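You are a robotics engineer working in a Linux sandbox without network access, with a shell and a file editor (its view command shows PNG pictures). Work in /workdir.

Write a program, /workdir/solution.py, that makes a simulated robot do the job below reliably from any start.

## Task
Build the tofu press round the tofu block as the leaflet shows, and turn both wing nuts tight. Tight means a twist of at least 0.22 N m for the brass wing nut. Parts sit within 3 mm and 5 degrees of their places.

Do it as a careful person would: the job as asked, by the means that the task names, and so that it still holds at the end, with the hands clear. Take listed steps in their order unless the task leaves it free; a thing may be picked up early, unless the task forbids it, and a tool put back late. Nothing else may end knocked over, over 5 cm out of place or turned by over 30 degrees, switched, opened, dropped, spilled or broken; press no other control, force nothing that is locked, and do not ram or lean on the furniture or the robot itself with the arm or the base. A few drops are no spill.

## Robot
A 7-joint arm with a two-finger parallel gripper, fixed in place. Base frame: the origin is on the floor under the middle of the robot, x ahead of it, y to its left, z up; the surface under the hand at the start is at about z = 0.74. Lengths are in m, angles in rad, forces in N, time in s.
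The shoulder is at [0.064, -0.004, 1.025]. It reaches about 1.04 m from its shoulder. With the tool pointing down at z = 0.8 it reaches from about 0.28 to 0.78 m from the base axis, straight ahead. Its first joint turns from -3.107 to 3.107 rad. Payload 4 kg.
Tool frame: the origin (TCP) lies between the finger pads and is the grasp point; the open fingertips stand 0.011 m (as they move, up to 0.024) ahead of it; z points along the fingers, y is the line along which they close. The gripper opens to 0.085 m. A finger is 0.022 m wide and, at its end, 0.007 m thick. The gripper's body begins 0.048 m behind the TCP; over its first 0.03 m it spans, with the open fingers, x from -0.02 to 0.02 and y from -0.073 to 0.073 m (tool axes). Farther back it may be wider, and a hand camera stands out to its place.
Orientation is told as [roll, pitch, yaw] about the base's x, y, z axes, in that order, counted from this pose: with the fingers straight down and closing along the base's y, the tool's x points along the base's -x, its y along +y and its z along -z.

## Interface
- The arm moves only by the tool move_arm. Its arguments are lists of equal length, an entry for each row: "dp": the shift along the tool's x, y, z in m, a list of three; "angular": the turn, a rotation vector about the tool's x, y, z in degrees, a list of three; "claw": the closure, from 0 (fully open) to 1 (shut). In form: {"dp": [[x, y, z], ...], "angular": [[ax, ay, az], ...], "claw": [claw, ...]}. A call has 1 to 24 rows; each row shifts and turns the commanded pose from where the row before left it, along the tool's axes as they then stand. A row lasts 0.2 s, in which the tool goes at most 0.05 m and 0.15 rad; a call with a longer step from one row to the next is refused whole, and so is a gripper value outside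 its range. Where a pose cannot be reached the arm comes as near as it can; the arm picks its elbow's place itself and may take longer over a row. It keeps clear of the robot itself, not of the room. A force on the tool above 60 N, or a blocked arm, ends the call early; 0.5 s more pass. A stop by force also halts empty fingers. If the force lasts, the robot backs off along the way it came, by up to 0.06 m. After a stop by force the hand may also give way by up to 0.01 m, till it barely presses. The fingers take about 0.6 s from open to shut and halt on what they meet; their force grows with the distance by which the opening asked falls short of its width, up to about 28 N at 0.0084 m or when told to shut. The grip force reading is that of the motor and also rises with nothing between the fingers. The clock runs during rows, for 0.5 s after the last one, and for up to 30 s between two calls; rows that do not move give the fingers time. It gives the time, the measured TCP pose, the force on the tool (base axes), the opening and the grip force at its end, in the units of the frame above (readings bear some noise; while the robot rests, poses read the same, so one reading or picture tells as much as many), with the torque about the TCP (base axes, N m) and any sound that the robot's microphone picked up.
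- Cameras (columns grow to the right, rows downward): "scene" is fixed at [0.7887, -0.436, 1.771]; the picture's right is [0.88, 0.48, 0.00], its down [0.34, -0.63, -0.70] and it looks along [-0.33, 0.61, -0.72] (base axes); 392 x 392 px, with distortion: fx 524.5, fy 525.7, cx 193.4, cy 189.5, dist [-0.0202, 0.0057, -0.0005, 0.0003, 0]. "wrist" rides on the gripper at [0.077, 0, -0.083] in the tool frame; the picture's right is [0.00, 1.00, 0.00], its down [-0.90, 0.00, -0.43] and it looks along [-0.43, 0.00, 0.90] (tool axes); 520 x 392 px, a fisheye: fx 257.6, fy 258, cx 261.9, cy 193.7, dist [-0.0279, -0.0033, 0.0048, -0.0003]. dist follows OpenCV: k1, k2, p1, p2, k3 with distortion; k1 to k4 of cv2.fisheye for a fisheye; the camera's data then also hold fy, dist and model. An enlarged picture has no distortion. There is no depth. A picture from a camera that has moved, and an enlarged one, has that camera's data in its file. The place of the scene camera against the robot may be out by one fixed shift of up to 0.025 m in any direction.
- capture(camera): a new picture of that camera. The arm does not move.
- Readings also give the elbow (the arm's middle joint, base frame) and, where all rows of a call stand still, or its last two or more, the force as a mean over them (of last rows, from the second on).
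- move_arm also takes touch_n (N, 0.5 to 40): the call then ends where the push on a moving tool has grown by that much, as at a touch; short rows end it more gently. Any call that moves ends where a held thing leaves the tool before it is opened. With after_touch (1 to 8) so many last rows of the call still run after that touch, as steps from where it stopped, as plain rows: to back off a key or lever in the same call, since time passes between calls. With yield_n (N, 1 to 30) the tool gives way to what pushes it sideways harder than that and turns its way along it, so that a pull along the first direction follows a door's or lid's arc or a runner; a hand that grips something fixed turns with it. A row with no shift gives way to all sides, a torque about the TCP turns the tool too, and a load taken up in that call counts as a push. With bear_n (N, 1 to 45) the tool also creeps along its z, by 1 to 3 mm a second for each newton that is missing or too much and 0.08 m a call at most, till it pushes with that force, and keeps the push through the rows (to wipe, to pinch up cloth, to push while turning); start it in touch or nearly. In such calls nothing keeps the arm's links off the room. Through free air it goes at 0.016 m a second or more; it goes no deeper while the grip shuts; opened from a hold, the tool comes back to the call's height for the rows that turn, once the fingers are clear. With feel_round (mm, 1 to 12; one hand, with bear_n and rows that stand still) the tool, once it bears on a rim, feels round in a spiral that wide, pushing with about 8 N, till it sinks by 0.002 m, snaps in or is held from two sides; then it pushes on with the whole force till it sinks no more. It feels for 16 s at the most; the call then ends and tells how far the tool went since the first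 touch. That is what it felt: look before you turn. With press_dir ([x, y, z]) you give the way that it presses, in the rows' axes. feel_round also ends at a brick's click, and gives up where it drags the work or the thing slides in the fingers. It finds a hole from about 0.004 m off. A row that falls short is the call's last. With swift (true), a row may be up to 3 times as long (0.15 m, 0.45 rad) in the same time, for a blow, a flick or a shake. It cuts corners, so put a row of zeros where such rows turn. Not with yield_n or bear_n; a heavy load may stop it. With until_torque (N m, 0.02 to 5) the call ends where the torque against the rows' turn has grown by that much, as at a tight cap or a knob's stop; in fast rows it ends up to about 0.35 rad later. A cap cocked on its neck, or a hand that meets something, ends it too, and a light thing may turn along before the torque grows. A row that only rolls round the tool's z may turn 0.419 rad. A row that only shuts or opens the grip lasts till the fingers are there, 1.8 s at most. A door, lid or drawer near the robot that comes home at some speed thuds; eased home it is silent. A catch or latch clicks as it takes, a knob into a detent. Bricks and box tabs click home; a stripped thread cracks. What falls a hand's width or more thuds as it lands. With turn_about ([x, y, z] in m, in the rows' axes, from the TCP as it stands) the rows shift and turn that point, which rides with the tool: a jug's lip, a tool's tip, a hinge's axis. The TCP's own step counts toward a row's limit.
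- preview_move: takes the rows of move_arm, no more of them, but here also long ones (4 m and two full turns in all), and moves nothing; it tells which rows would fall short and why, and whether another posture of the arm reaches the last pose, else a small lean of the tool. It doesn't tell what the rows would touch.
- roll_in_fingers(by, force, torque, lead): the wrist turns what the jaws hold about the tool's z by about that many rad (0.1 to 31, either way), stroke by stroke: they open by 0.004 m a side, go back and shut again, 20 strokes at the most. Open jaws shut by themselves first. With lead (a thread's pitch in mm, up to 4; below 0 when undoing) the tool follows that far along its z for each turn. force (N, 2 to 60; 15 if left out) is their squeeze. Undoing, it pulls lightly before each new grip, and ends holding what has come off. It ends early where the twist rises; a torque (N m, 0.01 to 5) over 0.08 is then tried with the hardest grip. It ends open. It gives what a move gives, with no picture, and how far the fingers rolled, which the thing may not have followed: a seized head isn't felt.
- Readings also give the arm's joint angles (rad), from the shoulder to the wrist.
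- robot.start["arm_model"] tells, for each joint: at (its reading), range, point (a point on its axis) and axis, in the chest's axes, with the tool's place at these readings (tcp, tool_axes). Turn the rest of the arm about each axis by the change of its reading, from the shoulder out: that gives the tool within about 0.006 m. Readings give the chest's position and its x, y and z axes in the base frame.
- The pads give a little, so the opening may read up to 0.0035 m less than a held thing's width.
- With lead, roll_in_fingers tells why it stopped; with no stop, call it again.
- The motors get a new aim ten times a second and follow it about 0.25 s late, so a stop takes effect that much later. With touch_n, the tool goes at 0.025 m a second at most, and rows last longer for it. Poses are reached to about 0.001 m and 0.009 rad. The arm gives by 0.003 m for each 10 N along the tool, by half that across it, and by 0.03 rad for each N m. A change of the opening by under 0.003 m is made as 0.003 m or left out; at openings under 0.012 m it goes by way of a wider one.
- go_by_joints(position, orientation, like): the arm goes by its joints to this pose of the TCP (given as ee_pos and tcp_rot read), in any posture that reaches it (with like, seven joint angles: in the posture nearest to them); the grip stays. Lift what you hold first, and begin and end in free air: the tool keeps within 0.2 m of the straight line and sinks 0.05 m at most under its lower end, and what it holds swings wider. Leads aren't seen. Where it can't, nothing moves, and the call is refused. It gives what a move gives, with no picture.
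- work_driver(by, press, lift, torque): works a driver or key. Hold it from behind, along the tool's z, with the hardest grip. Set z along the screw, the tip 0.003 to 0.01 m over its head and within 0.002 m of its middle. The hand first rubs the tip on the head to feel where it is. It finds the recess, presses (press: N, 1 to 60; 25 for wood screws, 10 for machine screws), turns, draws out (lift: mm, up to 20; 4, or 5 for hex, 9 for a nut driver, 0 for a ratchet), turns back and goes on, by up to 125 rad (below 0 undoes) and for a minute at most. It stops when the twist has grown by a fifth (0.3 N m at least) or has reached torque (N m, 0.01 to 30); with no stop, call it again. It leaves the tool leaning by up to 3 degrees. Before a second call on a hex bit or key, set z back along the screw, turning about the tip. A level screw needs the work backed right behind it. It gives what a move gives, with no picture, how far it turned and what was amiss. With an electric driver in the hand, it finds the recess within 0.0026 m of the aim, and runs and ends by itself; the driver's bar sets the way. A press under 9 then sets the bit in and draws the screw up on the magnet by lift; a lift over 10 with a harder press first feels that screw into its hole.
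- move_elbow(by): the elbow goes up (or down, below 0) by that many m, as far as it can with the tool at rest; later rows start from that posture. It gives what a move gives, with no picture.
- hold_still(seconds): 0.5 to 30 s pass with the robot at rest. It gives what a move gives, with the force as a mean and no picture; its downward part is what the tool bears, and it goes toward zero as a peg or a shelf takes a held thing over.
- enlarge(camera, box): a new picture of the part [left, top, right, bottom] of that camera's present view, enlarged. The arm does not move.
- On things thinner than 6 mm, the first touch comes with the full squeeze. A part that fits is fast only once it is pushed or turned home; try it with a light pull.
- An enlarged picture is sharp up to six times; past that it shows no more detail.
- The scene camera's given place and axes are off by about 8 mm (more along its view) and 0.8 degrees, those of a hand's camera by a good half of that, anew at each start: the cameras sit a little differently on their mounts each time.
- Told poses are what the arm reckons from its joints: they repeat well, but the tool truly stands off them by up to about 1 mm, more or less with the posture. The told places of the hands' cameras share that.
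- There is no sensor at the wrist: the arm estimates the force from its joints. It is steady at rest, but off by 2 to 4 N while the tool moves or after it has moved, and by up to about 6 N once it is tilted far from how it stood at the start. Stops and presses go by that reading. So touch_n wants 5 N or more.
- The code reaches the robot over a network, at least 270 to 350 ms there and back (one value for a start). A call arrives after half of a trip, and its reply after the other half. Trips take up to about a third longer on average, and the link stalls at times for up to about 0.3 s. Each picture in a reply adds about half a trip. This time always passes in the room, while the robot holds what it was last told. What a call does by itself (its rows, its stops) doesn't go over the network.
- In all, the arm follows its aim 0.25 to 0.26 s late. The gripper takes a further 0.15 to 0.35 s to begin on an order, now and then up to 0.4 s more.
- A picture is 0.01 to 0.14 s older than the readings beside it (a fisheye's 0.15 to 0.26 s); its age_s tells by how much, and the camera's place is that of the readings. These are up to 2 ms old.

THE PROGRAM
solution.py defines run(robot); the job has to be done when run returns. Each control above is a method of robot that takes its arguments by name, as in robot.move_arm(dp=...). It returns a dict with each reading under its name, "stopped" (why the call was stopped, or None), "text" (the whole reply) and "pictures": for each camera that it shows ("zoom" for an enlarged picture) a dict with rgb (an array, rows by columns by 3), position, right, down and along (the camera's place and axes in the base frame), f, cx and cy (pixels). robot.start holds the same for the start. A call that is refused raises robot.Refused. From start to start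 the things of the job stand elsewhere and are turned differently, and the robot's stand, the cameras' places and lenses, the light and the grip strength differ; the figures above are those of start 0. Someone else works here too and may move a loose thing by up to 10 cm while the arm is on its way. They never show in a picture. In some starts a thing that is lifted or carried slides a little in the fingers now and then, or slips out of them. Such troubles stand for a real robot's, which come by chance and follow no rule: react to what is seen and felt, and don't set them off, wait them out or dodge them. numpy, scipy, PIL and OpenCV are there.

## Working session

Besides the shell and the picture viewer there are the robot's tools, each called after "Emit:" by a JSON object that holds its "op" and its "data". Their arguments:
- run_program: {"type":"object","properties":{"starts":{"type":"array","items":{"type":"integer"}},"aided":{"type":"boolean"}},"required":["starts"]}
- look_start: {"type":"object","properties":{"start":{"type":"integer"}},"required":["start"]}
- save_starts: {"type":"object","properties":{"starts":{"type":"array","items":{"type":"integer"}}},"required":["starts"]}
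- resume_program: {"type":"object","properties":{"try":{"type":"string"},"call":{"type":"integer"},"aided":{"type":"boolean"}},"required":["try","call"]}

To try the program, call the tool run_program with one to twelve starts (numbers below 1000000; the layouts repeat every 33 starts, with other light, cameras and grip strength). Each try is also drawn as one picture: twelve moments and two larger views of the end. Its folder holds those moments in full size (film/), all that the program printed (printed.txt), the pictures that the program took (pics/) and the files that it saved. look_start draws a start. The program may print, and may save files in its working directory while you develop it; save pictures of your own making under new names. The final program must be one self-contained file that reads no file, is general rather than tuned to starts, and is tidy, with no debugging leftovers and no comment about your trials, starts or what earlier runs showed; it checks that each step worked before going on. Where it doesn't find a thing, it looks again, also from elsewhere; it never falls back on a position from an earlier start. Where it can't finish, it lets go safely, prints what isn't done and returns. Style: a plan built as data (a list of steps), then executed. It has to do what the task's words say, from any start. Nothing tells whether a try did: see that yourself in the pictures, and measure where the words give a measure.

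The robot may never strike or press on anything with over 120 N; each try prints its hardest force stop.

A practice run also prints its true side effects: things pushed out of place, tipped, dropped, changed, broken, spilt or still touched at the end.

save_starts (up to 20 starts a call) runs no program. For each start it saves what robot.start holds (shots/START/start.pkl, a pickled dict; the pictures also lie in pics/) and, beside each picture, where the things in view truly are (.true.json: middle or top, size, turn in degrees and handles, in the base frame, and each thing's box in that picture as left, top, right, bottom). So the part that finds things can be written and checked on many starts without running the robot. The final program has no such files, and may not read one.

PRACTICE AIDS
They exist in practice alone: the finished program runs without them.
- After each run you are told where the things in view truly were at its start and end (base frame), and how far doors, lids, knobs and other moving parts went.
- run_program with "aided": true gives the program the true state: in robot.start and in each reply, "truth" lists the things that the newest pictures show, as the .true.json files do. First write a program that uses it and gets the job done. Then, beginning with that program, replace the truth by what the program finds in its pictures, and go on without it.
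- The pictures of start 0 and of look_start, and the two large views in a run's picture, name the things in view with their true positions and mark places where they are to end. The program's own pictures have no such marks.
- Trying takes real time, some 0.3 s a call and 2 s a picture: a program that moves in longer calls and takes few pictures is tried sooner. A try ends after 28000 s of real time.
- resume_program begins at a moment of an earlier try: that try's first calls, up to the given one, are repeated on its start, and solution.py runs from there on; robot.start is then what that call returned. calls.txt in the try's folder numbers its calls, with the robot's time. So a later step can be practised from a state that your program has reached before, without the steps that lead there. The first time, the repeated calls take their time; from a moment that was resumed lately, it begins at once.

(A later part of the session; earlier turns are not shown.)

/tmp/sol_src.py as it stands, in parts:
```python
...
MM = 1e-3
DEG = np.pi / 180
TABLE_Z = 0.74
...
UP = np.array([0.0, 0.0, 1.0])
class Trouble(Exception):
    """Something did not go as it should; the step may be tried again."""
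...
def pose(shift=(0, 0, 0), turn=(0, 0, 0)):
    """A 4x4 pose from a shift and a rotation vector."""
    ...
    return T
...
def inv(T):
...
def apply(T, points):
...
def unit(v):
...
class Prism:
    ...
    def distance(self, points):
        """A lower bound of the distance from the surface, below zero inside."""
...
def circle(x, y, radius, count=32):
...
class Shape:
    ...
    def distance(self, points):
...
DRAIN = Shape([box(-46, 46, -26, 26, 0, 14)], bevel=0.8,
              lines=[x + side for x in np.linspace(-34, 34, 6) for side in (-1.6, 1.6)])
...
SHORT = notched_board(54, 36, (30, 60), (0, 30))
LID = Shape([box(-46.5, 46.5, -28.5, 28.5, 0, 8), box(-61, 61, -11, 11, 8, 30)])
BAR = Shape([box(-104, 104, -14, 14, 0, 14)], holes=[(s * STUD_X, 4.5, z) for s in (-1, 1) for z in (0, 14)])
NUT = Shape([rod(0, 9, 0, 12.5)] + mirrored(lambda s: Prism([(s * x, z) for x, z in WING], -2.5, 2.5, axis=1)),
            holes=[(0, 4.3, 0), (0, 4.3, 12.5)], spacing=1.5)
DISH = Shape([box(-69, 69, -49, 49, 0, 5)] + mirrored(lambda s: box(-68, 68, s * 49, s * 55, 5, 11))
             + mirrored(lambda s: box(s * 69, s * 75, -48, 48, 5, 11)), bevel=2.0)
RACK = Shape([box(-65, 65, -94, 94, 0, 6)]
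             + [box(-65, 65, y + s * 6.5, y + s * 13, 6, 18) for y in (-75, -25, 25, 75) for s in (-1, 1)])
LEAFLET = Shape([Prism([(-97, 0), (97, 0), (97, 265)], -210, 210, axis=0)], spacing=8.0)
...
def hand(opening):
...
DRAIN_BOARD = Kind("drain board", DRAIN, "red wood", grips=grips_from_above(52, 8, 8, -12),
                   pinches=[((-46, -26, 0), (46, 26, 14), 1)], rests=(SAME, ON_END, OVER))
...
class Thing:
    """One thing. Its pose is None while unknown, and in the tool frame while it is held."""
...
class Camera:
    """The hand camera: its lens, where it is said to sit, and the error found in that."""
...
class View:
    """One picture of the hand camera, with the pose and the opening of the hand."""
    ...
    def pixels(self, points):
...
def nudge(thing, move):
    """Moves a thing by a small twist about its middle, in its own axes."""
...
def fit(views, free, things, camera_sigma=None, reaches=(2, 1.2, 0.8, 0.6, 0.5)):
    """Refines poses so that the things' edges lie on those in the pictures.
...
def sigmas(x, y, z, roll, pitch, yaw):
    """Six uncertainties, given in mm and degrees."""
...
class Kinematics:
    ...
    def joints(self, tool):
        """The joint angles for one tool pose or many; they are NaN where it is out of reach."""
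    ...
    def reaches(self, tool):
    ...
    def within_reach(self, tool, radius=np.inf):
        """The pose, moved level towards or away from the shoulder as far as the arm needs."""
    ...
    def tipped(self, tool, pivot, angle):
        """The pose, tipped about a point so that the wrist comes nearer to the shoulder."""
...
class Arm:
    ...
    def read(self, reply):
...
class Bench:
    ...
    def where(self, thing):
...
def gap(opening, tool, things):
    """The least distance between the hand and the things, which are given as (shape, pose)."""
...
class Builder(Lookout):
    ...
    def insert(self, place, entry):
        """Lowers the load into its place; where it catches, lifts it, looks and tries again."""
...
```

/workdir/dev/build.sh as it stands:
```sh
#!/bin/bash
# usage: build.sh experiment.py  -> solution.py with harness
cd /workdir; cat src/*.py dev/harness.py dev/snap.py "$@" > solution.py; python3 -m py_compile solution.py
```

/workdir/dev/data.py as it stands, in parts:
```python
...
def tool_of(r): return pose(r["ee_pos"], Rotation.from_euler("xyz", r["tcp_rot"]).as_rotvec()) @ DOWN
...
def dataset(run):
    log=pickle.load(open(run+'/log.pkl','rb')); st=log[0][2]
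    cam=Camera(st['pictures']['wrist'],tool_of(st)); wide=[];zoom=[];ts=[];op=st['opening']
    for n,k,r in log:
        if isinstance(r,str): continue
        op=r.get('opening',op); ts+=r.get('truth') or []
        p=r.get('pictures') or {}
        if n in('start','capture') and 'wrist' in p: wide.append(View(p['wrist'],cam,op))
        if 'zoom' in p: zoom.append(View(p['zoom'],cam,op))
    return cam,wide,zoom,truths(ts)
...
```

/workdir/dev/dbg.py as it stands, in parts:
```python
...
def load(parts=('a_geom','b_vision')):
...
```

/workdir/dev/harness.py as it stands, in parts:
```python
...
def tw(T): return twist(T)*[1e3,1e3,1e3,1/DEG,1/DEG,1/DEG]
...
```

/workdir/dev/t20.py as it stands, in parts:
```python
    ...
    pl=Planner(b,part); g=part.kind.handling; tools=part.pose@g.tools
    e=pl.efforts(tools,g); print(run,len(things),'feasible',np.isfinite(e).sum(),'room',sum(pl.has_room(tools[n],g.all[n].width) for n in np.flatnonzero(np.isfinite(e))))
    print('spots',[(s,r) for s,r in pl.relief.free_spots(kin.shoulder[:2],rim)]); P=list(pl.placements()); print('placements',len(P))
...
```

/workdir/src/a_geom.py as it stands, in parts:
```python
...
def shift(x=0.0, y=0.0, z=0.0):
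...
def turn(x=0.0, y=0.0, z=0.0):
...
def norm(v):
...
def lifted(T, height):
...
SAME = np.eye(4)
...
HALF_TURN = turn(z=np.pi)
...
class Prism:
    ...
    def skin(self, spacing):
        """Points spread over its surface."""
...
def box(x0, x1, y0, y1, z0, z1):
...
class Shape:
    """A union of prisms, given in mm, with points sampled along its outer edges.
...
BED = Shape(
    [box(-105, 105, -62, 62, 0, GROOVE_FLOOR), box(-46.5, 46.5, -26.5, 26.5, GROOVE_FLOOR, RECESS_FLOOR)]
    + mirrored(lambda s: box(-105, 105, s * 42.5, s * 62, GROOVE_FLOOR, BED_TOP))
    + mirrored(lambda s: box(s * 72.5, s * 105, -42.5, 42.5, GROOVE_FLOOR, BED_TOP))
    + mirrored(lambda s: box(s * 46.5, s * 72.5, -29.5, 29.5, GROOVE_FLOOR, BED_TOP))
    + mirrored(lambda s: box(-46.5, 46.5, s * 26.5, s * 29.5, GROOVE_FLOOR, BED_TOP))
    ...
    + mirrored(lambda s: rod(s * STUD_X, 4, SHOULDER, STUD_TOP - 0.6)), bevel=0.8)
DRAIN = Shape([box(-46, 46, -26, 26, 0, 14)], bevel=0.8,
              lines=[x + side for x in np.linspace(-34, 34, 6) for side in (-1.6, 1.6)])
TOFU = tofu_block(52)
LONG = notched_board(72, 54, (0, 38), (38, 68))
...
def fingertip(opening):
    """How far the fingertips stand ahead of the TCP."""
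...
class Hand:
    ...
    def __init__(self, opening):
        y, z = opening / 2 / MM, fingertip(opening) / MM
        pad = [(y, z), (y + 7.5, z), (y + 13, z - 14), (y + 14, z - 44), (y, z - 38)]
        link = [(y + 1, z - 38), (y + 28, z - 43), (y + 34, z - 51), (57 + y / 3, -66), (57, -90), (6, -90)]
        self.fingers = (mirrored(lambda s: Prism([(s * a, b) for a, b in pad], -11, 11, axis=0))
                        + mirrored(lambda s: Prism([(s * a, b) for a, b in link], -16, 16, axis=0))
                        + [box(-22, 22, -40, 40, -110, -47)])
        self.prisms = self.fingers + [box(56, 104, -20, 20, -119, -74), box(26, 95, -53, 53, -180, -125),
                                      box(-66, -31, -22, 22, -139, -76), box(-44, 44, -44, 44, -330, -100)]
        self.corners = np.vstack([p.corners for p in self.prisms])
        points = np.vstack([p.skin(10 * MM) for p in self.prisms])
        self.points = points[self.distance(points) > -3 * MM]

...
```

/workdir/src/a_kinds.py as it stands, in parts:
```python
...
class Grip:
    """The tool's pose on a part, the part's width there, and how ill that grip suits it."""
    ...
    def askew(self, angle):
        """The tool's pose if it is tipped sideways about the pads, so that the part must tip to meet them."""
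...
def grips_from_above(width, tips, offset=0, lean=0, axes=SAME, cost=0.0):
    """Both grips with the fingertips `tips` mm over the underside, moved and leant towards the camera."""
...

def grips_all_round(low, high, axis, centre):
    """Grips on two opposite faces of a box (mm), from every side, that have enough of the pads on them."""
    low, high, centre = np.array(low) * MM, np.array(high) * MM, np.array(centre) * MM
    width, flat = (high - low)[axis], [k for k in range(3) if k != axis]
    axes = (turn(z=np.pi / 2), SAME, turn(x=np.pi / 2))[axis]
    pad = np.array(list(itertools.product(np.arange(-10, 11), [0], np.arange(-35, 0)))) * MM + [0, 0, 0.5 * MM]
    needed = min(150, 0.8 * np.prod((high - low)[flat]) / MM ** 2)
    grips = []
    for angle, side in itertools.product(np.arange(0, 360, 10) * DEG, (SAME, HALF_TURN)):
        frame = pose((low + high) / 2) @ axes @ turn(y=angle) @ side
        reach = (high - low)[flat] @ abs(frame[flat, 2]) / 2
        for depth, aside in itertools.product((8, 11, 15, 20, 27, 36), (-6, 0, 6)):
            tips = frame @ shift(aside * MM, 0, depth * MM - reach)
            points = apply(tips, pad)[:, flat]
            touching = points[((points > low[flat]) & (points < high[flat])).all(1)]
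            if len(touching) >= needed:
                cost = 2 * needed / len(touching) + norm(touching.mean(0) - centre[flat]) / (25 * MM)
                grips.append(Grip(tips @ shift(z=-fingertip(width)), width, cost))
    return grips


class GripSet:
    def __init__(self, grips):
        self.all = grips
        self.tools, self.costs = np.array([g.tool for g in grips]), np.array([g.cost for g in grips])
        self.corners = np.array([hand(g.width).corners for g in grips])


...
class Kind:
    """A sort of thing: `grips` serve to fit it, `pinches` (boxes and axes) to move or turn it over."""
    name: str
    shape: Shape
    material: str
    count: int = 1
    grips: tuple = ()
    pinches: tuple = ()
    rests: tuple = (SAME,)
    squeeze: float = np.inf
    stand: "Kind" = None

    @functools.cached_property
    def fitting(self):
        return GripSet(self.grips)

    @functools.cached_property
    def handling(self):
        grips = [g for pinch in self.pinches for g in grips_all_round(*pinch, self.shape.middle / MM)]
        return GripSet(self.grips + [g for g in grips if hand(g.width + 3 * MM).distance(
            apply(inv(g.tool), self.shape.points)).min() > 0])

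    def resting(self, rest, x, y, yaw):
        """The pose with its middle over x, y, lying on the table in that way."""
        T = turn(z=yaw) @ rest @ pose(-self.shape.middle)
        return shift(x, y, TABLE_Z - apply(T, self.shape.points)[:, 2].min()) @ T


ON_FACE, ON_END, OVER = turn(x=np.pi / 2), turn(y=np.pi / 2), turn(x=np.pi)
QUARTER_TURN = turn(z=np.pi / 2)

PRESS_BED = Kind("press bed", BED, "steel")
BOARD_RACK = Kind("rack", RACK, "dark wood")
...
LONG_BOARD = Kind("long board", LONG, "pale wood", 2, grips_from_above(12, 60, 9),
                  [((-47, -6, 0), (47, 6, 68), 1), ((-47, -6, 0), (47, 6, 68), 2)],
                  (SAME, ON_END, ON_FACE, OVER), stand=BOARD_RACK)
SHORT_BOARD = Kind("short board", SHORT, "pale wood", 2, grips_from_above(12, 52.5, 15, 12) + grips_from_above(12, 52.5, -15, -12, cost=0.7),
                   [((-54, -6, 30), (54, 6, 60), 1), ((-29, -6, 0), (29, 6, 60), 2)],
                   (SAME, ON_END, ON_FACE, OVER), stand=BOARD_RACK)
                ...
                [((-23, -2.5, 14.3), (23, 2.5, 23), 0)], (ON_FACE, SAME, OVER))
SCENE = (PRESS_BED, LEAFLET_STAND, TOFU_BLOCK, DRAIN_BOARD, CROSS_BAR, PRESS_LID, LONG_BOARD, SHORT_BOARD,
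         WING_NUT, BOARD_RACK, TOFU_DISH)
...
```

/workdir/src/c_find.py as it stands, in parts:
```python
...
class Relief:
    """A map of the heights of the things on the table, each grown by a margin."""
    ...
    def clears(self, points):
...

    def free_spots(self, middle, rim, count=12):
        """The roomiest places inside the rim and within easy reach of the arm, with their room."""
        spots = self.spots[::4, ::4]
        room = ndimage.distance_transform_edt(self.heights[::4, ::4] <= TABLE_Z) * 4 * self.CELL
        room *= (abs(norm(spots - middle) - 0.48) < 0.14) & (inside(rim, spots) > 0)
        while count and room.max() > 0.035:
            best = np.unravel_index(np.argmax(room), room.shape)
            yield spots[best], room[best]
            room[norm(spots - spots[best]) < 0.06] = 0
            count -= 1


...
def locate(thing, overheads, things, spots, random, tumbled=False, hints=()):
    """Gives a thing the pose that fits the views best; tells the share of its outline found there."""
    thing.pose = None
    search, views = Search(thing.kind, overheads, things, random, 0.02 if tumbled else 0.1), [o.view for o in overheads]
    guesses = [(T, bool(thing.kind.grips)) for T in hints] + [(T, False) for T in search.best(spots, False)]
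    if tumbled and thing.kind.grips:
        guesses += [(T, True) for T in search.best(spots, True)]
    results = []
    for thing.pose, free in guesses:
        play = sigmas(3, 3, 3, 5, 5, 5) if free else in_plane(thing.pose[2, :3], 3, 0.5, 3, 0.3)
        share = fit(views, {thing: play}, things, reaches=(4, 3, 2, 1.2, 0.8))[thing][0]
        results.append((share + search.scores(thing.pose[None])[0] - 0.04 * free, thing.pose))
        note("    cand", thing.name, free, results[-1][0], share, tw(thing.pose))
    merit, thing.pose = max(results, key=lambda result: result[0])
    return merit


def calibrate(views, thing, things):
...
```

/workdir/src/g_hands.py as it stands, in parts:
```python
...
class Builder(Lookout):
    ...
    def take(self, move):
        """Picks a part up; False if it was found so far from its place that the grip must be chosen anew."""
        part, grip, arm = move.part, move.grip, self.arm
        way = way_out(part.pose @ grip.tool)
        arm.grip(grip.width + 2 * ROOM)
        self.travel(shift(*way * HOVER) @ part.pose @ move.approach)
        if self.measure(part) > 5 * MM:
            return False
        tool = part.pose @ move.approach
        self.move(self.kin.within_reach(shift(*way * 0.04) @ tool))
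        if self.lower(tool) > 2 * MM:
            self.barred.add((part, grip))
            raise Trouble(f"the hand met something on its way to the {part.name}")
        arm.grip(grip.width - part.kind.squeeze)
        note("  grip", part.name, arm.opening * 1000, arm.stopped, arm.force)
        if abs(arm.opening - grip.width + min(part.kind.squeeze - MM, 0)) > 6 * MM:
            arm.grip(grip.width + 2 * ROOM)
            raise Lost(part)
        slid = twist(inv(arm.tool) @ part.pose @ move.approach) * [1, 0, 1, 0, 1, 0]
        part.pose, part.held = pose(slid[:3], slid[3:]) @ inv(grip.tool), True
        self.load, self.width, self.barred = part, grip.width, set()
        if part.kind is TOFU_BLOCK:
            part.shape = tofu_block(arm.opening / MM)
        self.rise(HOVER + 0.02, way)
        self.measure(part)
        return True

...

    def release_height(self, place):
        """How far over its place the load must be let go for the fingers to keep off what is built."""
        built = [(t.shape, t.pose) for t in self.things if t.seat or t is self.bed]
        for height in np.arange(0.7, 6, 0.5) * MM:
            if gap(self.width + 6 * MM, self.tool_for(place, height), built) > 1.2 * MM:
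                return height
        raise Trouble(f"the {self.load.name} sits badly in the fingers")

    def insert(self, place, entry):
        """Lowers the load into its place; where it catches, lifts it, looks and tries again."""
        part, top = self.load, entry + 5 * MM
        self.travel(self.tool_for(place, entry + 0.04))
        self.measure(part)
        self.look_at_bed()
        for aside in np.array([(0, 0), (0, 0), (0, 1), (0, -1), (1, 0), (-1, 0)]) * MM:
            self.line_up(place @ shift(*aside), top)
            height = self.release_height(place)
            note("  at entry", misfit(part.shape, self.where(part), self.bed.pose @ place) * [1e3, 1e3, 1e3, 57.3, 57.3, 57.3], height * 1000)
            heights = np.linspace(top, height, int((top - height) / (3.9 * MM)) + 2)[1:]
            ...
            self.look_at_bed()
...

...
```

```bash
cd /workdir; python3 dev/sheet.py /tmp/a.png 3 0 440 runs/030_start3/ov/011_0.jpg runs/030_start3/ov/013_0.jpg runs/030_start3/ov/007_0.jpg runs/030_start3/ov/007_1.jpg runs/030_start3/ov/018_0.jpg runs/030_start3/ov/018_1.jpg
```

```text
(no output)
```

View /tmp/a.png

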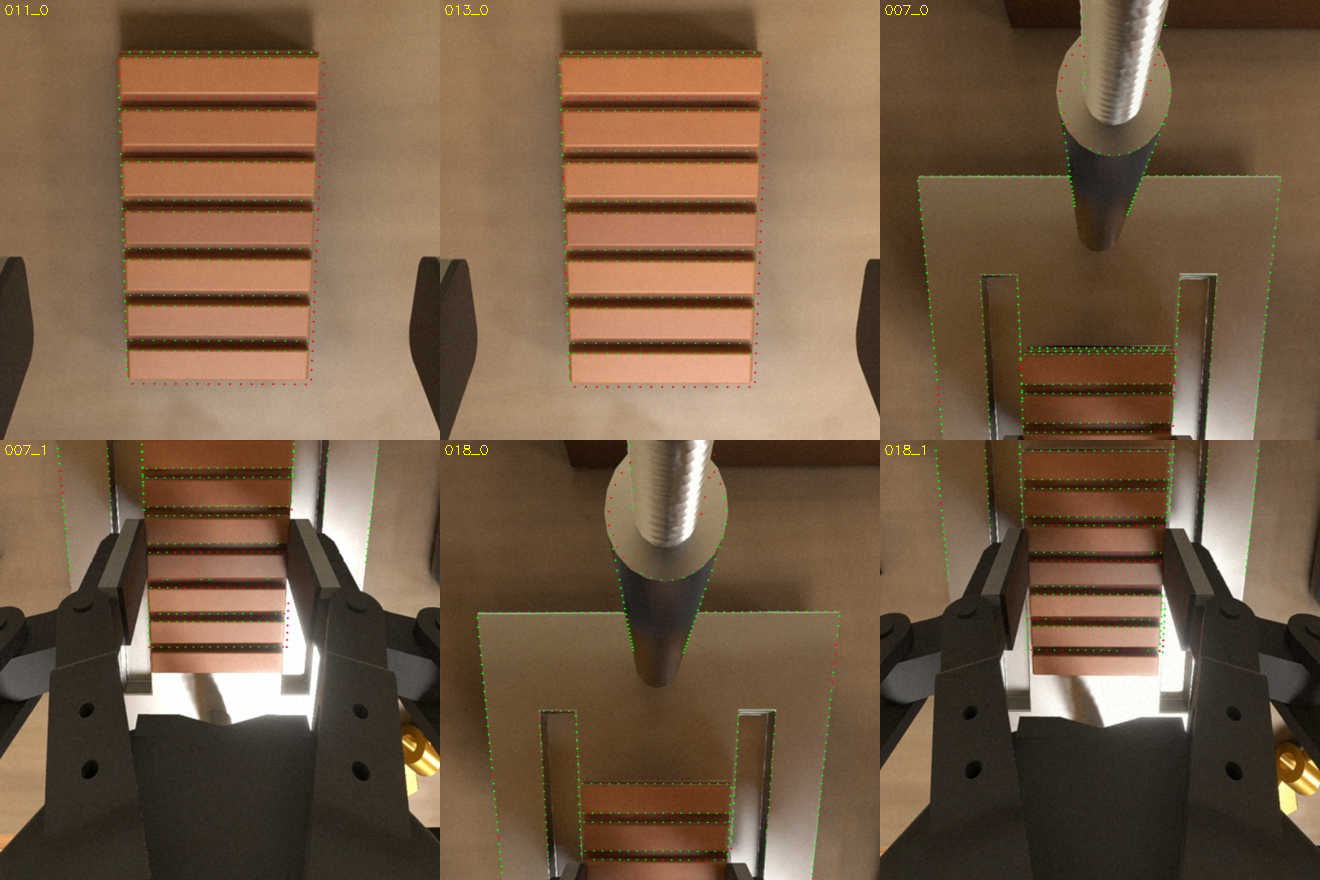

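```bash
cd /workdir; cat > dev/t21.py <<'E'
import sys; sys.path.insert(0,'dev')
from data import *
log=pickle.load(open('runs/030_start3/log.pkl','rb')); st=log[0][2]; cam=Camera(st['pictures']['wrist'],tool_of(st))
cam.error=pose(np.array([-2.34, 1.66, -5.51])*MM,np.array([-0.06, -0.31, 0.13])*DEG)
Z=[(i,r) for i,(n,k,r) in enumerate(log) if n=='enlarge']
a=[r for i,r in Z if 124<i<130][0]['pictures']['zoom']['rgb']; print(a.shape)
im1=cv2.resize(a[20:180,100:400,::-1],None,fx=3,fy=3,interpolation=cv2.INTER_CUBIC)
im2=cv2.resize(a[-170:-10,100:400,::-1],None,fx=3,fy=3,interpolation=cv2.INTER_CUBIC)
i,r=[(i,r) for i,r in Z if 170<i<176][-1]; v=View(r['pictures']['zoom'],cam,.0517)
im=cv2.resize((255*(v.lens['rgb'][:,:,::-1]/255.)**.55).astype(np.uint8),(960,960),interpolation=cv2.INTER_CUBIC); k=960/v.lens['rgb'].shape[0]
for x,z in ((22,-47),(19,-55),(19,-62),(19,-70)):
    p=v.pixels(apply(v.tool,np.array([[x,-25,z],[x,25,z]])*MM))*k
    cv2.line(im,tuple(p[0].astype(int)),tuple(p[1].astype(int)),(0,255,0),1); cv2.putText(im,f'{x},{z}',tuple(p[1].astype(int)),0,.5,(0,255,255))
cv2.imwrite('/tmp/a.png',cv2.resize(np.hstack([np.vstack([im1,im2]),im]),None,fx=.7,fy=.7,interpolation=cv2.INTER_AREA))
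E
python3 dev/t21.py
```

```text
(520, 520, 3)
```

View /tmp/a.png

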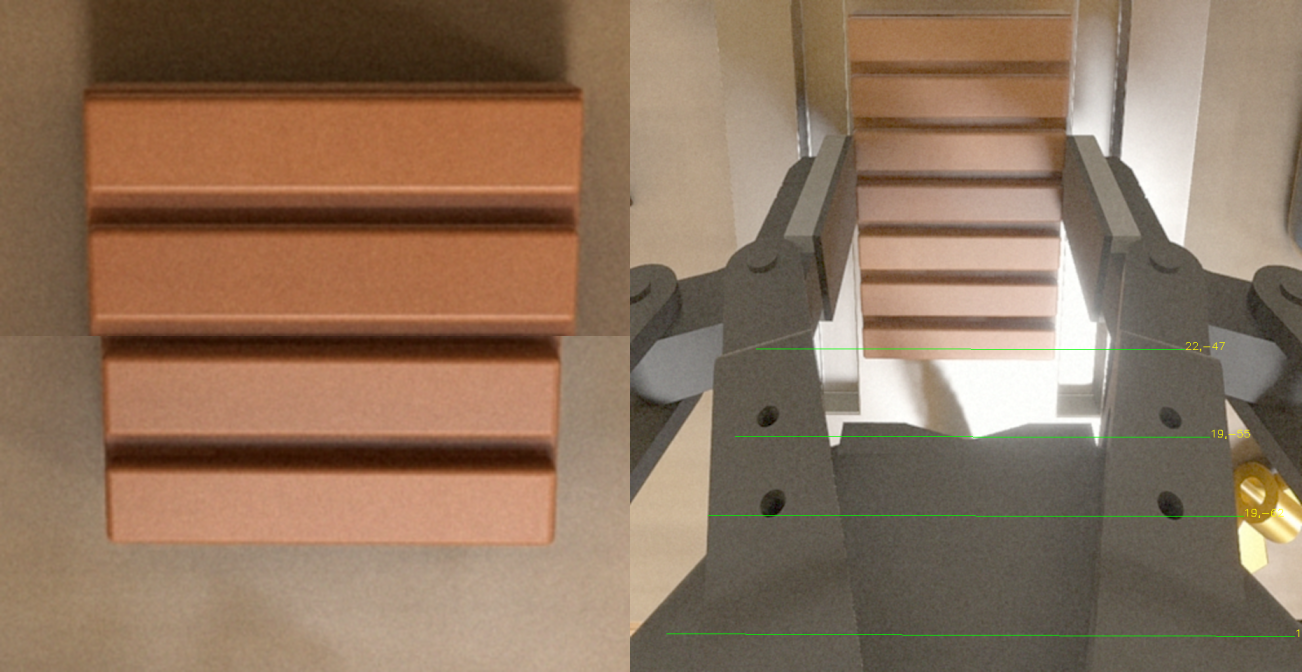

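```bash
cd /workdir; sed -i 's/box(-22, 22, -40, 40, -110, -47)/box(-20, 20, -40, 40, -110, -54)/' src/a_geom.py; cat > dev/t22.py <<'E'
import sys; sys.path.insert(0,'dev')
from data import *
def untw(v): v=np.array(v,float); return pose(v[:3]*MM,v[3:]*DEG)
cases=[('runs/030_start3',[-2.34, 1.66, -5.51, -0.06, -0.31, 0.13],(124,130),[590.59, -120.42, 740.4, 0.06, -0.32, 178.29]),
('runs/030_start3',[-2.34, 1.66, -5.51, -0.06, -0.31, 0.13],(46,53),[475.0, -121.17, 740, -0.06, 0.02, 31.98]),
('runs/029_start35',[3.95, 0.08, 2.92, -0.25, 0.09, 0.62],(90,97),[601.02, 104.57, 740.11, 0.13, 0.05, -107.43]),
('runs/029_start35',[3.95, 0.08, 2.92, -0.25, 0.09, 0.62],(124,131),[602.32, 105.77, 740.32, -0.19, -0.05, -103.43])]
for run,err,(a,b),p in cases:
    log=pickle.load(open(run+'/log.pkl','rb')); st=log[0][2]; cam=Camera(st['pictures']['wrist'],tool_of(st)); cam.error=untw(err)
    V=[View(r['pictures']['zoom'],cam,.07) for n,k,r in log[a:b] if n=='enlarge'][:1]
    for dx,dy,bev,zs in ((0,0,.8,.3),(0,0,.8,5),(0,0,1.5,.3),(0,0,2,.3),(.5,.5,.8,.3),(.5,.5,1.2,.3)):
        t=Thing(DRAIN_BOARD,untw(p)); t.shape=Shape([box(-46+dx,46-dx,-26+dy,26-dy,0,14)],bevel=bev,lines=[x + side for x in np.linspace(-34, 34, 6) for side in (-1.6, 1.6)])
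        for _ in range(2): s=fit(V,{t:sigmas(4,4,zs,.3,.3,5)},[t])[t]
        print(run[-7:],dx,dy,bev,zs,np.array(s),fit.bloom,tw(t.pose))
E
python3 dev/t22.py
```

```text
_start3 0 0 0.8 0.3 [0.49 0.29] [-0.22] [ 590.14 -120.89  739.78   -0.47   -0.21  178.09]
_start3 0 0 0.8 5 [0.48 0.29] [0.03] [ 590.01 -120.91  739.45   -0.23   -0.17  178.1 ]
_start3 0 0 1.5 0.3 [0.48 0.29] [-0.08] [ 590.18 -120.88  740.12   -0.46   -0.2   178.09]
_start3 0 0 2 0.3 [0.47 0.29] [0.09] [ 590.16 -120.87  740.26   -0.55   -0.2   178.08]
_start3 0.5 0.5 0.8 0.3 [0.98 0.28] [-0.48] [ 590.19 -120.32  739.79   -0.54   -0.15  178.11]
_start3 0.5 0.5 1.2 0.3 [0.96 0.28] [-0.36] [ 590.21 -120.32  739.94   -0.76   -0.16  178.11]
_start3 0 0 0.8 0.3 [0.5  0.29] [0.06] [ 475.98 -120.01  739.8     0.14   -0.25   32.14]
_start3 0 0 0.8 5 [0.8  0.29] [-0.07] [ 474.89 -121.35  736.58   -0.02    0.1    32.05]
_start3 0 0 1.5 0.3 [0.81 0.29] [-1.14] [ 476.07 -120.51  739.61    0.05   -0.08   32.17]
_start3 0 0 2 0.3 [0.97 0.29] [-1.01] [ 476.05 -120.54  739.69    0.06   -0.05   32.14]
_start3 0.5 0.5 0.8 0.3 [0.98 0.28] [0.03] [ 476.23 -120.42  739.77    0.19   -0.23   32.08]
_start3 0.5 0.5 1.2 0.3 [0.98 0.28] [0.14] [ 476.25 -120.42  739.93    0.18   -0.27   32.06]
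start35 0 0 0.8 0.3 [0.68 0.29] [-0.05] [ 600.35  104.79  739.64   -0.18   -0.18 -107.41]
start35 0 0 0.8 5 [0.69 0.29] [0.14] [ 600.32  104.68  739.31   -0.31   -0.26 -107.42]
start35 0 0 1.5 0.3 [0.68 0.29] [0.21] [ 600.33  104.77  739.91   -0.27   -0.22 -107.43]
start35 0 0 2 0.3 [0.87 0.29] [-0.35] [ 600.56  104.85  740.09    0.22    0.02 -107.39]
start35 0.5 0.5 0.8 0.3 [0.97 0.28] [0.22] [ 600.85  105.03  740.18    0.53    0.15 -107.34]
start35 0.5 0.5 1.2 0.3 [0.99 0.28] [-0.05] [ 600.73  104.56  740.46   -0.5    -0.41 -107.37]
start35 0 0 0.8 0.3 [0.68 0.29] [-0.14] [ 602.05  106.01  739.66   -0.16   -0.12 -103.61]
start35 0 0 0.8 5 [0.68 0.29] [0.11] [ 602.01  105.87  739.26   -0.35   -0.22 -103.63]
start35 0 0 1.5 0.3 [0.68 0.29] [0.08] [ 602.04  106.02  739.99   -0.27   -0.18 -103.63]
start35 0 0 2 0.3 [0.68 0.29] [0.33] [ 602.01  105.99  740.13   -0.33   -0.19 -103.64]
start35 0.5 0.5 0.8 0.3 [0.94 0.28] [0.01] [ 602.44  105.99  740.43   -0.35   -0.27 -103.56]
start35 0.5 0.5 1.2 0.3 [1.   0.28] [-0.13] [ 602.42  105.79  740.52   -0.45   -0.33 -103.6 ]
```

```bash
cd /workdir; python3 - <<'E'
import re
p='src/a_geom.py'; s=open(p).read()
s=s.replace("DRAIN = Shape([box(-46, 46, -26, 26, 0, 14)], bevel=0.8,","DRAIN = Shape([box(-45.5, 45.5, -25.5, 25.5, 0, 14)], bevel=1.2,")
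s=s.replace("points = np.vstack([p.skin(10 * MM) for p in self.prisms])","points = np.vstack([p.skin((5 if k < 2 else 10) * MM) for k, p in enumerate(self.prisms)])")
open(p,'w').write(s)
p='src/a_kinds.py'; s=open(p).read()
a=s.index("def grips_all_round"); b=s.index("class GripSet")
s=s[:a]+'''def grips_all_round(low, high, axis, centre):
    """Grips on two opposite faces of a box (mm), from every side, that have enough of the pads on them."""
    middle, half = np.add(high, low) / 2, np.subtract(high, low) / 2
    width, flat = 2 * half[axis] * MM, [k for k in range(3) if k != axis]
    axes = (turn(z=np.pi / 2), SAME, turn(x=np.pi / 2))[axis]
    pad = np.array(list(itertools.product(np.arange(-10.5, 11), [0], np.arange(-34.5, 0))))
    needed, grips = min(60, 2 * np.prod(half[flat])), []
    for angle, side in itertools.product(np.arange(0, 360, 15) * DEG, (SAME, HALF_TURN)):
        frame = axes @ turn(y=angle) @ side
        deepest = np.maximum(half, 6) - 2 - 11 * abs(frame[:3, 0])
        depths = [np.unique(np.minimum([7 - h, *(d for d in range(-32, 33, 16) if abs(d) < h)], limit))
                  if k != axis else [0] for k, (h, limit) in enumerate(zip(half, deepest))]
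        for tips in np.array(list(itertools.product(*depths))) * np.sign(frame[:3, 2] + 1e-6):
            points = (apply(frame, pad) + tips)[:, flat]
            touching = points[(abs(points) < half[flat]).all(1)]
            if len(touching) >= needed:
                cost = 3 * needed / len(touching) + norm(touching.mean(0) + (middle - centre)[flat]) / 25
                grips.append(Grip(shift(*(middle + tips) * MM) @ frame @ shift(z=-fingertip(width)), width, cost))
    return grips


'''+s[b:]
open(p,'w').write(s)
E
cat > dev/t23.py <<'E'
import sys; sys.path.insert(0,'dev')
from data import *
# clearance of fitting grips against what is built, with slides
bed=[(BED,SAME)]
def show(name,kind,built,place,opts):
    for o in opts:
        g=grips_from_above(*o)[0]; out=[]
        for dp,dz in ((0,0),(-4,0),(4,0),(0,-2)):
            tool=g.tool@shift(z=fingertip(g.width)-.004)@turn(y=dp*DEG)@shift(z=-fingertip(g.width)+.004)
            h=next((h for h in np.arange(.7,20,.5) if gap(g.width+.006,lifted(place,(h+dz)*MM)@tool,built)>.0012),99); out.append(h)
        print(name,o,np.array(out))
show('drain',DRAIN_BOARD,bed,shift(z=.018),[(52,t,off,l) for t in (6,) for off in (0,4,8,14) for l in (-12,-16,-20,12,20)])
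b2=bed+[(TOFU,shift(z=.032))]
show('long',LONG_BOARD,b2,shift(0,.036,.014),[(12,t,off,0) for t in (55,) for off in (0,9,-9)])
b3=b2+[(LONG,shift(0,s*.036,.014)) for s in(1,-1)]
show('short',SHORT_BOARD,b3,shift(.054,0,.022)@QUARTER_TURN,[(12,44,off,l) for off,l in ((15,12),(-15,-12),(12,15),(10,20),(-10,-20),(15,15))])
E
python3 dev/t23.py
```

```text
drain (52, 6, 0, -12) [99.   0.7 99.  99. ]
drain (52, 6, 0, -16) [99 99 99 99]
drain (52, 6, 0, -20) [99 99 99 99]
drain (52, 6, 0, 12) [99 99 99 99]
drain (52, 6, 0, 20) [99 99 99 99]
drain (52, 6, 4, -12) [15.2  0.7 99.  17.2]
drain (52, 6, 4, -16) [99.  16.7 99.  99. ]
drain (52, 6, 4, -20) [99 99 99 99]
drain (52, 6, 4, 12) [99 99 99 99]
drain (52, 6, 4, 20) [99.  18.7 99.  99. ]
drain (52, 6, 8, -12) [ 0.7  1.2 99.   2.7]
drain (52, 6, 8, -16) [99.   0.7 99.  99. ]
drain (52, 6, 8, -20) [99 99 99 99]
drain (52, 6, 8, 12) [99 99 99 99]
drain (52, 6, 8, 20) [13.2 12.7 99.  15.2]
drain (52, 6, 14, -12) [0.7 2.2 7.2 2.7]
drain (52, 6, 14, -16) [ 8.2  0.7 99.  10.2]
drain (52, 6, 14, -20) [99.   9.2 99.  99. ]
drain (52, 6, 14, 12) [99.   6.7 99.  99. ]
drain (52, 6, 14, 20) [ 7.7 10.2  6.7  9.7]
long (12, 55, 0, 0) [4.2 5.2 5.2 6.2]
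long (12, 55, 9, 0) [4.2 5.2 5.2 6.2]
long (12, 55, -9, 0) [4.2 5.2 5.2 6.2]
short (12, 44, 15, 12) [ 9.7 10.7  8.7 11.7]
short (12, 44, -15, -12) [ 9.7  8.7 10.7 11.7]
short (12, 44, 12, 15) [10.2 10.7 99.  12.2]
short (12, 44, 10, 20) [11.2 11.7 10.7 13.2]
short (12, 44, -10, -20) [11.2 10.7 11.7 13.2]
short (12, 44, 15, 15) [10.2 10.7  9.7 12.2]
```

```bash
cd /workdir; cat >> dev/t23.py <<'E'
print()
show('drain',DRAIN_BOARD,bed,shift(z=.018),[(52,6,off,l) for off in (12,16,20) for l in (-6,-8,-10,-12)])
show('short',SHORT_BOARD,b3,shift(.054,0,.022)@QUARTER_TURN,[(12,44,off,l) for off,l in ((16,10),(17,6),(-17,-6),(18,3),(-18,-3),(18,0))])
E
python3 dev/t23.py | tail -18
```

```text
drain (52, 6, 12, -6) [ 4.7 10.2  0.7  6.7]
drain (52, 6, 12, -8) [1.7 7.7 0.7 3.7]
drain (52, 6, 12, -10) [0.7 4.7 0.7 2.2]
drain (52, 6, 12, -12) [ 0.7  1.7 14.2  2.7]
drain (52, 6, 16, -6) [ 5.2 10.2  0.7  7.2]
drain (52, 6, 16, -8) [2.2 7.7 0.7 4.2]
drain (52, 6, 16, -10) [0.7 5.2 0.7 2.2]
drain (52, 6, 16, -12) [0.7 2.2 1.2 2.7]
drain (52, 6, 20, -6) [ 5.7 10.7  0.7  7.7]
drain (52, 6, 20, -8) [2.7 8.2 0.7 4.7]
drain (52, 6, 20, -10) [0.7 5.7 1.2 2.2]
drain (52, 6, 20, -12) [0.7 2.7 1.2 2.7]
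short (12, 44, 16, 10) [ 9.2  9.7 99.  11.2]
short (12, 44, 17, 6) [ 9.2 11.2 99.  11.2]
short (12, 44, -17, -6) [ 9.2 99.  11.2 11.2]
short (12, 44, 18, 3) [99.  16.2 99.  99. ]
short (12, 44, -18, -3) [99.  99.  16.2 99. ]
short (12, 44, 18, 0) [99 99 99 99]
```

```bash
cd /workdir; python3 - <<'E'
p='src/a_kinds.py'; s=open(p).read()
a=s.index('PRESS_BED = Kind'); b=s.index('SCENE = (')
s=s[:a]+'''ANY_SIDE = (SAME, ON_END, ON_FACE, OVER)

PRESS_BED = Kind("press bed", BED, "steel")
BOARD_RACK = Kind("rack", RACK, "dark wood")
TOFU_DISH = Kind("dish", DISH, "blue")
LEAFLET_STAND = Kind("leaflet", LEAFLET, "white")
DRAIN_BOARD = Kind("drain board", DRAIN, "red wood", 1, grips_from_above(52, 6, 18, -12),
                   [((-45, -26, 0), (45, 26, 14), 1), ((-45, -26, 0), (45, 26, 14), 2)], ANY_SIDE)
TOFU_BLOCK = Kind("tofu", TOFU, "white", 1, grips_from_above(52, 7),
                  [((-44, -26, 0), (44, 26, 40), 1), ((-44, -26, 0), (44, 26, 40), 2)], ANY_SIDE[:3],
                  reversible=True, squeeze=5 * MM, stand=TOFU_DISH)
LONG_BOARD = Kind("long board", LONG, "pale wood", 2, grips_from_above(12, 55.5, 9),
                  [((-47, -6, 0), (47, 6, 68), 1), ((-47, -6, 0), (47, 6, 68), 2)], ANY_SIDE, stand=BOARD_RACK)
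SHORT_BOARD = Kind("short board", SHORT, "pale wood", 2,
                   grips_from_above(12, 44, 15, 12) + grips_from_above(12, 44, -15, -12, cost=0.7),
                   [((-54, -6, 30), (54, 6, 60), 1), ((-29, -6, 0), (29, 6, 60), 1), ((-29, -6, 0), (29, 6, 60), 2)],
                   ANY_SIDE, stand=BOARD_RACK)
PRESS_LID = Kind("lid", LID, "pale wood", 1, grips_from_above(22, 12),
                 [((-61, -11, 8), (61, 11, 30), 1), ((-46, -28.5, 0), (46, 28.5, 8), 1), ((-46, -11, 0), (46, 11, 30), 2)],
                 (SAME, ON_END, OVER))
CROSS_BAR = Kind("cross bar", BAR, "dark wood", 1, grips_from_above(28, 3),
                 [((-80, -14, 0), (80, 14, 14), 1), ((-80, -14, 0), (80, 14, 14), 2)], (SAME, ON_FACE), reversible=True)
WING_NUT = Kind("wing nut", NUT, "brass", 2,
                [grip for lean in (0, -13, -22) for grip in grips_from_above(46, 10, 0, lean, QUARTER_TURN, abs(lean) / 15)],
                [((-23, -2.5, 14.3), (23, 2.5, 23), 0)], (ON_FACE, SAME, OVER))
'''+s[b:]
s=s.replace("    squeeze: float = np.inf\n","    reversible: bool = False\n    squeeze: float = np.inf\n")
open(p,'w').write(s)
p='src/c_find.py'; s=open(p).read()
s=s.replace('''    merit, thing.pose = max(results, key=lambda result: result[0])
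    return merit''','''    merit, thing.pose = max(results, key=lambda result: result[0])
    if thing.kind.reversible and thing.pose[2, 2] < 0:
        nudge(thing, np.r_[0, 0, 0, np.pi, 0, 0])
    return merit''')
open(p,'w').write(s)
E
cat > src/f_plan.py <<'E'


# ---------------------------------------------------------------- choosing grips

ROOM, LITTLE_ROOM = 9 * MM, 4 * MM
HOVER = 0.06
MOST_TIP = 3 * DEG


def gap(opening, tool, things):
    """The least distance between the hand and the things, which are given as (shape, pose)."""
    body, least = hand(opening), np.inf
    for shape, T in things:
        least = min(least, shape.distance(apply(inv(T) @ tool, body.points)).min(),
                    body.distance(apply(inv(tool) @ T, shape.points)).min())
    return least


@dataclass
class Move:
    """How to take a part (a grip, the tool's pose on it, the fingers' room), and where to: a target or a rest."""
    part: Thing
    grip: Grip
    approach: np.ndarray
    room: float
    to: np.ndarray
    final: bool
    cost: float


def way_out(tool):
    """The direction nearest to straight up in which the fingers slide along what they hold."""
    return unit(UP - tool[2, 1] * tool[:3, 1])


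class Planner:
    """Finds grips that take a part to its place, by way of the table where no single grip does."""

    def __init__(self, bench, part):
        self.kin, self.rim, self.barred, self.width = bench.kin, bench.rim, bench.barred, bench.width
        self.part, self.kind = part, part.kind
        others = [t for t in bench.things if t is not part]
        self.relief, self.bare_relief = Relief(others), Relief(others, 1.5 * MM)

    def effort(self, tools):
        """How awkward poses are for the arm; infinite where they, or the way up, are out of reach."""
        q = self.kin.joints(tools)
        effort = (q[..., 6] / 2.6) ** 4 + (q[..., 4] / 1.5) ** 2 + (q[..., 5] / 1.9) ** 6 + (0.3 / q[..., 3]) ** 2
        above = lifted(tools, HOVER + 0.02)
        swerve = norm((self.kin.within_reach(above) - above)[..., :2, 3])
        free = np.isfinite(effort) & (swerve < 0.025) & self.kin.reaches(self.kin.within_reach(lifted(tools, 0.16)))
        return np.where(free, effort + swerve / 0.02, np.inf)

    def efforts(self, T, tools, corners):
        """The effort of each of the tool's poses on the part at T, if it keeps the hand over the table."""
        up = T[2] @ tools
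        possible = (up[:, 2] < -np.cos(62 * DEG)) & (abs(up[:, 1]) < np.sin(42 * DEG))
        lowest = np.einsum("nij,nj->ni", corners[possible], up[possible, :3]).min(1, initial=0.1)
        possible[possible] = lowest + up[possible, 3] > TABLE_Z + 1.2 * MM
        efforts = np.full(len(tools), np.inf)
        efforts[possible] = self.effort(T @ tools[possible]) + (4 * up[:, 1] ** 2 + 8 * (1 + up[:, 2]) ** 3)[possible]
        return efforts

    def room(self, tool, width):
        """How far the fingers can stand off a thing of that width on each side; zero if they do not fit."""
        for room, relief in ((ROOM, self.relief), (LITTLE_ROOM, self.bare_relief)):
            points = apply(tool, hand(width + 2 * room).points)
            if (relief.clears(points) and relief.clears(points + 0.03 * way_out(tool))
                    and self.bare_relief.clears(apply(tool, hand(width).points))):
                return room
        return 0.0

    def placements(self):
        for spot, room in self.relief.free_spots(self.kin.shoulder[:2], self.rim):
            for rest, yaw in itertools.product(self.kind.rests, np.arange(12) * 30 * DEG):
                T = self.kind.resting(rest, *spot, yaw)
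                points = apply(T, self.kind.shape.points[::3])
                if all(self.relief.clears(points + [*side, 0]) for side in circle(0, 0, 0.012, 4)):
                    yield T, 0.1 / room + norm(spot - self.part.pose[:2, 3])

    def parking(self, tool):
        """A pose of the tool, turned about the upright, that sets the held part down in a free place."""
        options = []
        for (spot, room), yaw in itertools.product(self.relief.free_spots(self.kin.shoulder[:2], self.rim),
                                                   np.arange(12) * 30 * DEG):
            turned = turn(z=yaw) @ tool
            points = apply(turned @ self.part.pose, self.part.shape.points)
            lowest = min(points[:, 2].min(), apply(turned, hand(self.width).corners)[:, 2].min())
            offset = np.r_[spot - points[:, :2].mean(0), TABLE_Z + MM - lowest]
            if self.relief.clears(points + offset) and self.room(shift(*offset) @ turned, self.width) == ROOM:
                options.append((self.effort(shift(*offset) @ turned) + 0.2 / room, shift(*offset) @ turned))
        effort, best = min(options, key=lambda option: option[0], default=(np.inf, None))
        if effort == np.inf:
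            raise Trouble(f"there is no room to put the {self.part.name} down")
        return best

    def first_move(self, targets, entry, direct=True):
        """The move that the part needs next; unless `direct`, it goes to the table first."""
        move = direct and self.search(targets, entry, [], self.kind.fitting, True)
        placements = [] if move else list(self.placements())
        for skew in np.array([0, 5, -5, 10, -10, 16, -16]) * DEG:
            move = move or self.search(targets, entry, placements, self.kind.handling, direct and not skew, skew)
        return move

    def search(self, targets, entry, placements, grips, direct, skew=0.0):
        """The first move of the cheapest chain of moves; room for the hand is checked as needed."""
        approaches = np.array([grip.askew(skew) for grip in grips.all])
        stands = [(self.part.pose, approaches)] + [(T, grips.tools) for T, _ in placements]
        tolls = np.array([np.inf] + [5 + toll for _, toll in placements])
        efforts = np.full((len(stands), len(approaches)), np.inf)
        efforts[0] = self.efforts(*stands[0], grips.corners)
        efforts[0, [(self.part, grip) in self.barred for grip in grips.all]] = np.inf

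        def check(k):
            for n in np.flatnonzero(np.isfinite(efforts[k])):
                room = self.room(stands[k][0] @ stands[k][1][n], grips.all[n].width)
                efforts[k, n] += {ROOM: 0, LITTLE_ROOM: np.inf if k else 4, 0: np.inf}[room]

        check(0)
        if efforts[0].min() == np.inf:
            return None
        for k in range(1, len(stands)):
            efforts[k] = self.efforts(*stands[k], grips.corners)
        endings = np.full((len(targets), len(approaches)), np.inf)
        for ending, target in zip(endings, targets):
            T, tools = lifted(target, entry), self.kind.fitting.tools
            ending[:len(tools)] = np.minimum(self.effort(T @ tools),
                                             self.effort(self.kin.tipped(T, T[:3, 3], MOST_TIP) @ tools) + 12)
        checked = {0}
        while True:
            values, stops = [grips.costs + endings.min(0)], []
            for _ in range(5 if placements else 0):
                onward = efforts + (tolls + (efforts + values[-1]).min(1))[:, None]
                stops.append(onward.argmin(0))
                values.append(grips.costs + onward.min(0))
            totals = np.array(values) + efforts[0]
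            if not direct:
                totals[0] = np.inf
            if totals.min() == np.inf:
                return None
            depth, first = np.unravel_index(totals.argmin(), totals.shape)
            chain, n = [0], first
            for level in reversed(range(depth)):
                chain.append(stops[level][n])
                n = np.argmin(efforts[chain[-1]] + values[level])
            if checked.issuperset(chain):
                grip, approach = grips.all[first], approaches[first]
                goal = stands[chain[1]][0] if depth else targets[endings[:, first].argmin()]
                return Move(self.part, grip, approach, self.room(self.part.pose @ approach, grip.width),
                            goal, not depth, totals.min() + abs(skew) / DEG)
            for k in set(chain) - checked:
                check(k)
                checked.add(k)
E
sed -i 's/def free_spots(self, middle, rim, count=12)/def free_spots(self, middle, rim, count=8)/' src/c_find.py
sed -i 's/pl.efforts(tools,g)/pl.efforts(part.pose,g.tools,g.corners)/; s/pl.has_room(tools\[n\],g.all\[n\].width)/pl.room(tools[n],g.all[n].width)>0/; /^    print(.spots/d' dev/t20.py; cat >> dev/t20.py <<'E'
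t0=time.time(); print({k.name:len(k.handling.all) for k in SCENE if k.grips},time.time()-t0,len(hand(.03).points))
E
python3 dev/t20.py
```

```text
runs/030_start3 14 feasible 55 room 51
(np.float64(17.540451432570606), array([590.  , -86.  , 812.  ,  69.29,  69.29, -69.29]), array([  7.58, -16.08,  34.  ,  29.58, 110.41, 110.41])) 0.7439205646514893
runs/029_start35 13 feasible 91 room 79
None 1.7882804870605469
{'tofu': 1890, 'drain board': 1370, 'cross bar': 634, 'lid': 1130, 'long board': 1602, 'short board': 1480, 'wing nut': 16} 2.474757194519043 2706
```

```bash
cd /workdir; python3 - <<'E'
p='src/a_kinds.py'; s=open(p).read()
a=s.index("def grips_all_round"); b=s.index("class GripSet")
s=s[:a]+'''def grips_all_round(shape, low, high, axis):
    """Grips on two opposite faces of a box (mm) in a shape, from every side, with enough of the pads on them."""
    middle, half = np.add(high, low) / 2, np.subtract(high, low) / 2
    width, flat = 2 * half[axis] * MM, [k for k in range(3) if k != axis]
    axes = (turn(z=np.pi / 2), SAME, turn(x=np.pi / 2))[axis]
    pad = np.array(list(itertools.product(np.arange(-10.5, 11), [0], np.arange(-34.5, 0))))
    centre, needed, grips = shape.middle / MM - middle, min(60, 2 * np.prod(half[flat])), []
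    for angle, side in itertools.product(np.arange(0, 360, 15) * DEG, (SAME, HALF_TURN)):
        frame = axes @ turn(y=angle) @ side
        ahead, short = np.sign(frame[:3, 2] + 1e-6), 2 + 11 * abs(frame[:3, 0])
        deepest = ahead * centre + shape.size / 2 / MM - short
        depths = [np.unique(np.minimum([7 - h, h + 6, h - short[k], *(d for d in range(-32, 33, 16) if abs(d) < h)],
                                       deepest[k]).round()) if k != axis else [0] for k, h in enumerate(half)]
        for tips in ahead * list(itertools.product(*depths)):
            points = (apply(frame, pad) + tips)[:, flat]
            touching = points[(abs(points) < half[flat]).all(1)]
            if len(touching) >= needed:
                cost = 3 * needed / len(touching) + norm(touching.mean(0) - centre[flat]) / 25
                grips.append(Grip(shift(*(middle + tips) * MM) @ frame @ shift(z=-fingertip(width)), width, cost))
    return grips


'''+s[b:]
s=s.replace("grips_all_round(*pinch, self.shape.middle / MM)","grips_all_round(self.shape, *pinch)")
open(p,'w').write(s)
E
cat >> dev/t20.py <<'E'
print([(t.name,t.middle) for t in things]); P=list(pl.placements()); print(len(P)); print([pl.effort(lifted(T,.014)@part.kind.fitting.tools) for T in tg])
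E
python3 dev/t20.py
```

```text
runs/030_start3 14 feasible 73 room 67
(np.float64(17.39681064860199), array([590.  , -86.  , 812.  ,  69.29,  69.29, -69.29]), array([  7.58, -15.58,  34.  ,  29.58, 110.41, 110.41])) 0.8093822002410889
runs/029_start35 13 feasible 121 room 103
None 2.028636932373047
{'tofu': 2010, 'drain board': 1818, 'cross bar': 1118, 'lid': 2292, 'long board': 1918, 'short board': 2410, 'wing nut': 122} 3.981201171875 2706
[('press bed', array([0.42, 0.1 , 0.8 ])), ('drain board', array([0.42, 0.1 , 0.77])), ('tofu', array([0.42, 0.1 , 0.79])), ('long board', array([0.58, 0.35, 0.76])), ('long board', array([0.45, 0.12, 0.79])), ('short board', array([0.49, 0.44, 0.78])), ('short board', array([0.53, 0.41, 0.78])), ('lid', array([ 0.36, -0.3 ,  0.76])), ('cross bar', array([ 0.59, -0.15,  0.75])), ('wing nut', array([0.35, 0.27, 0.75])), ('wing nut', array([0.3 , 0.44, 0.75])), ('dish', array([ 0.41, -0.13,  0.75])), ('rack', array([0.55, 0.4 , 0.75]))]
340
[array([0.11, 0.22]), array([0.22, 0.11])]
```

```bash
cd /workdir; python3 - <<'E'
p='src/f_plan.py'; s=open(p).read()
s=s.replace('''        for spot, room in self.relief.free_spots(self.kin.shoulder[:2], self.rim):
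            for rest, yaw in itertools.product(self.kind.rests, np.arange(12) * 30 * DEG):
''','''        rests = [*self.kind.rests] + [rest @ HALF_TURN for rest in self.kind.rests if abs(rest[2, 2]) < 0.5]
        for spot, room in self.relief.free_spots(self.kin.shoulder[:2], self.rim):
            for rest, yaw in itertools.product(rests, np.arange(12) * 30 * DEG):
''')
open(p,'w').write(s)
p='src/g_hands.py'; s=open(p).read()
s=s.replace("arm.grip(grip.width + 2 * ROOM)","arm.grip(grip.width + 2 * move.room)")
s=s.replace("np.arange(0.7, 6, 0.5) * MM","np.arange(0.7, most / MM, 0.5) * MM").replace("def release_height(self, place):","def release_height(self, place, most):").replace("self.release_height(place)","self.release_height(place, np.clip(entry - 2 * MM, 4 * MM, 16 * MM))")
open(p,'w').write(s)
E
python3 dev/t20.py | head -4; dev/build.sh
```

```text
runs/030_start3 14 feasible 73 room 67
(np.float64(17.39681064860199), array([590.  , -86.  , 812.  ,  69.29,  69.29, -69.29]), array([  7.58, -15.58,  34.  ,  29.58, 110.41, 110.41])) 1.037304162979126
runs/029_start35 13 feasible 121 room 103
(np.float64(17.508155073525746), array([664.  , 140.  , 812.  ,   0.  , -90.01,  -0.  ]), array([ 14.58, -14.42,  34.  ,  52.39, -90.74, -90.74])) 1.0411314964294434
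```

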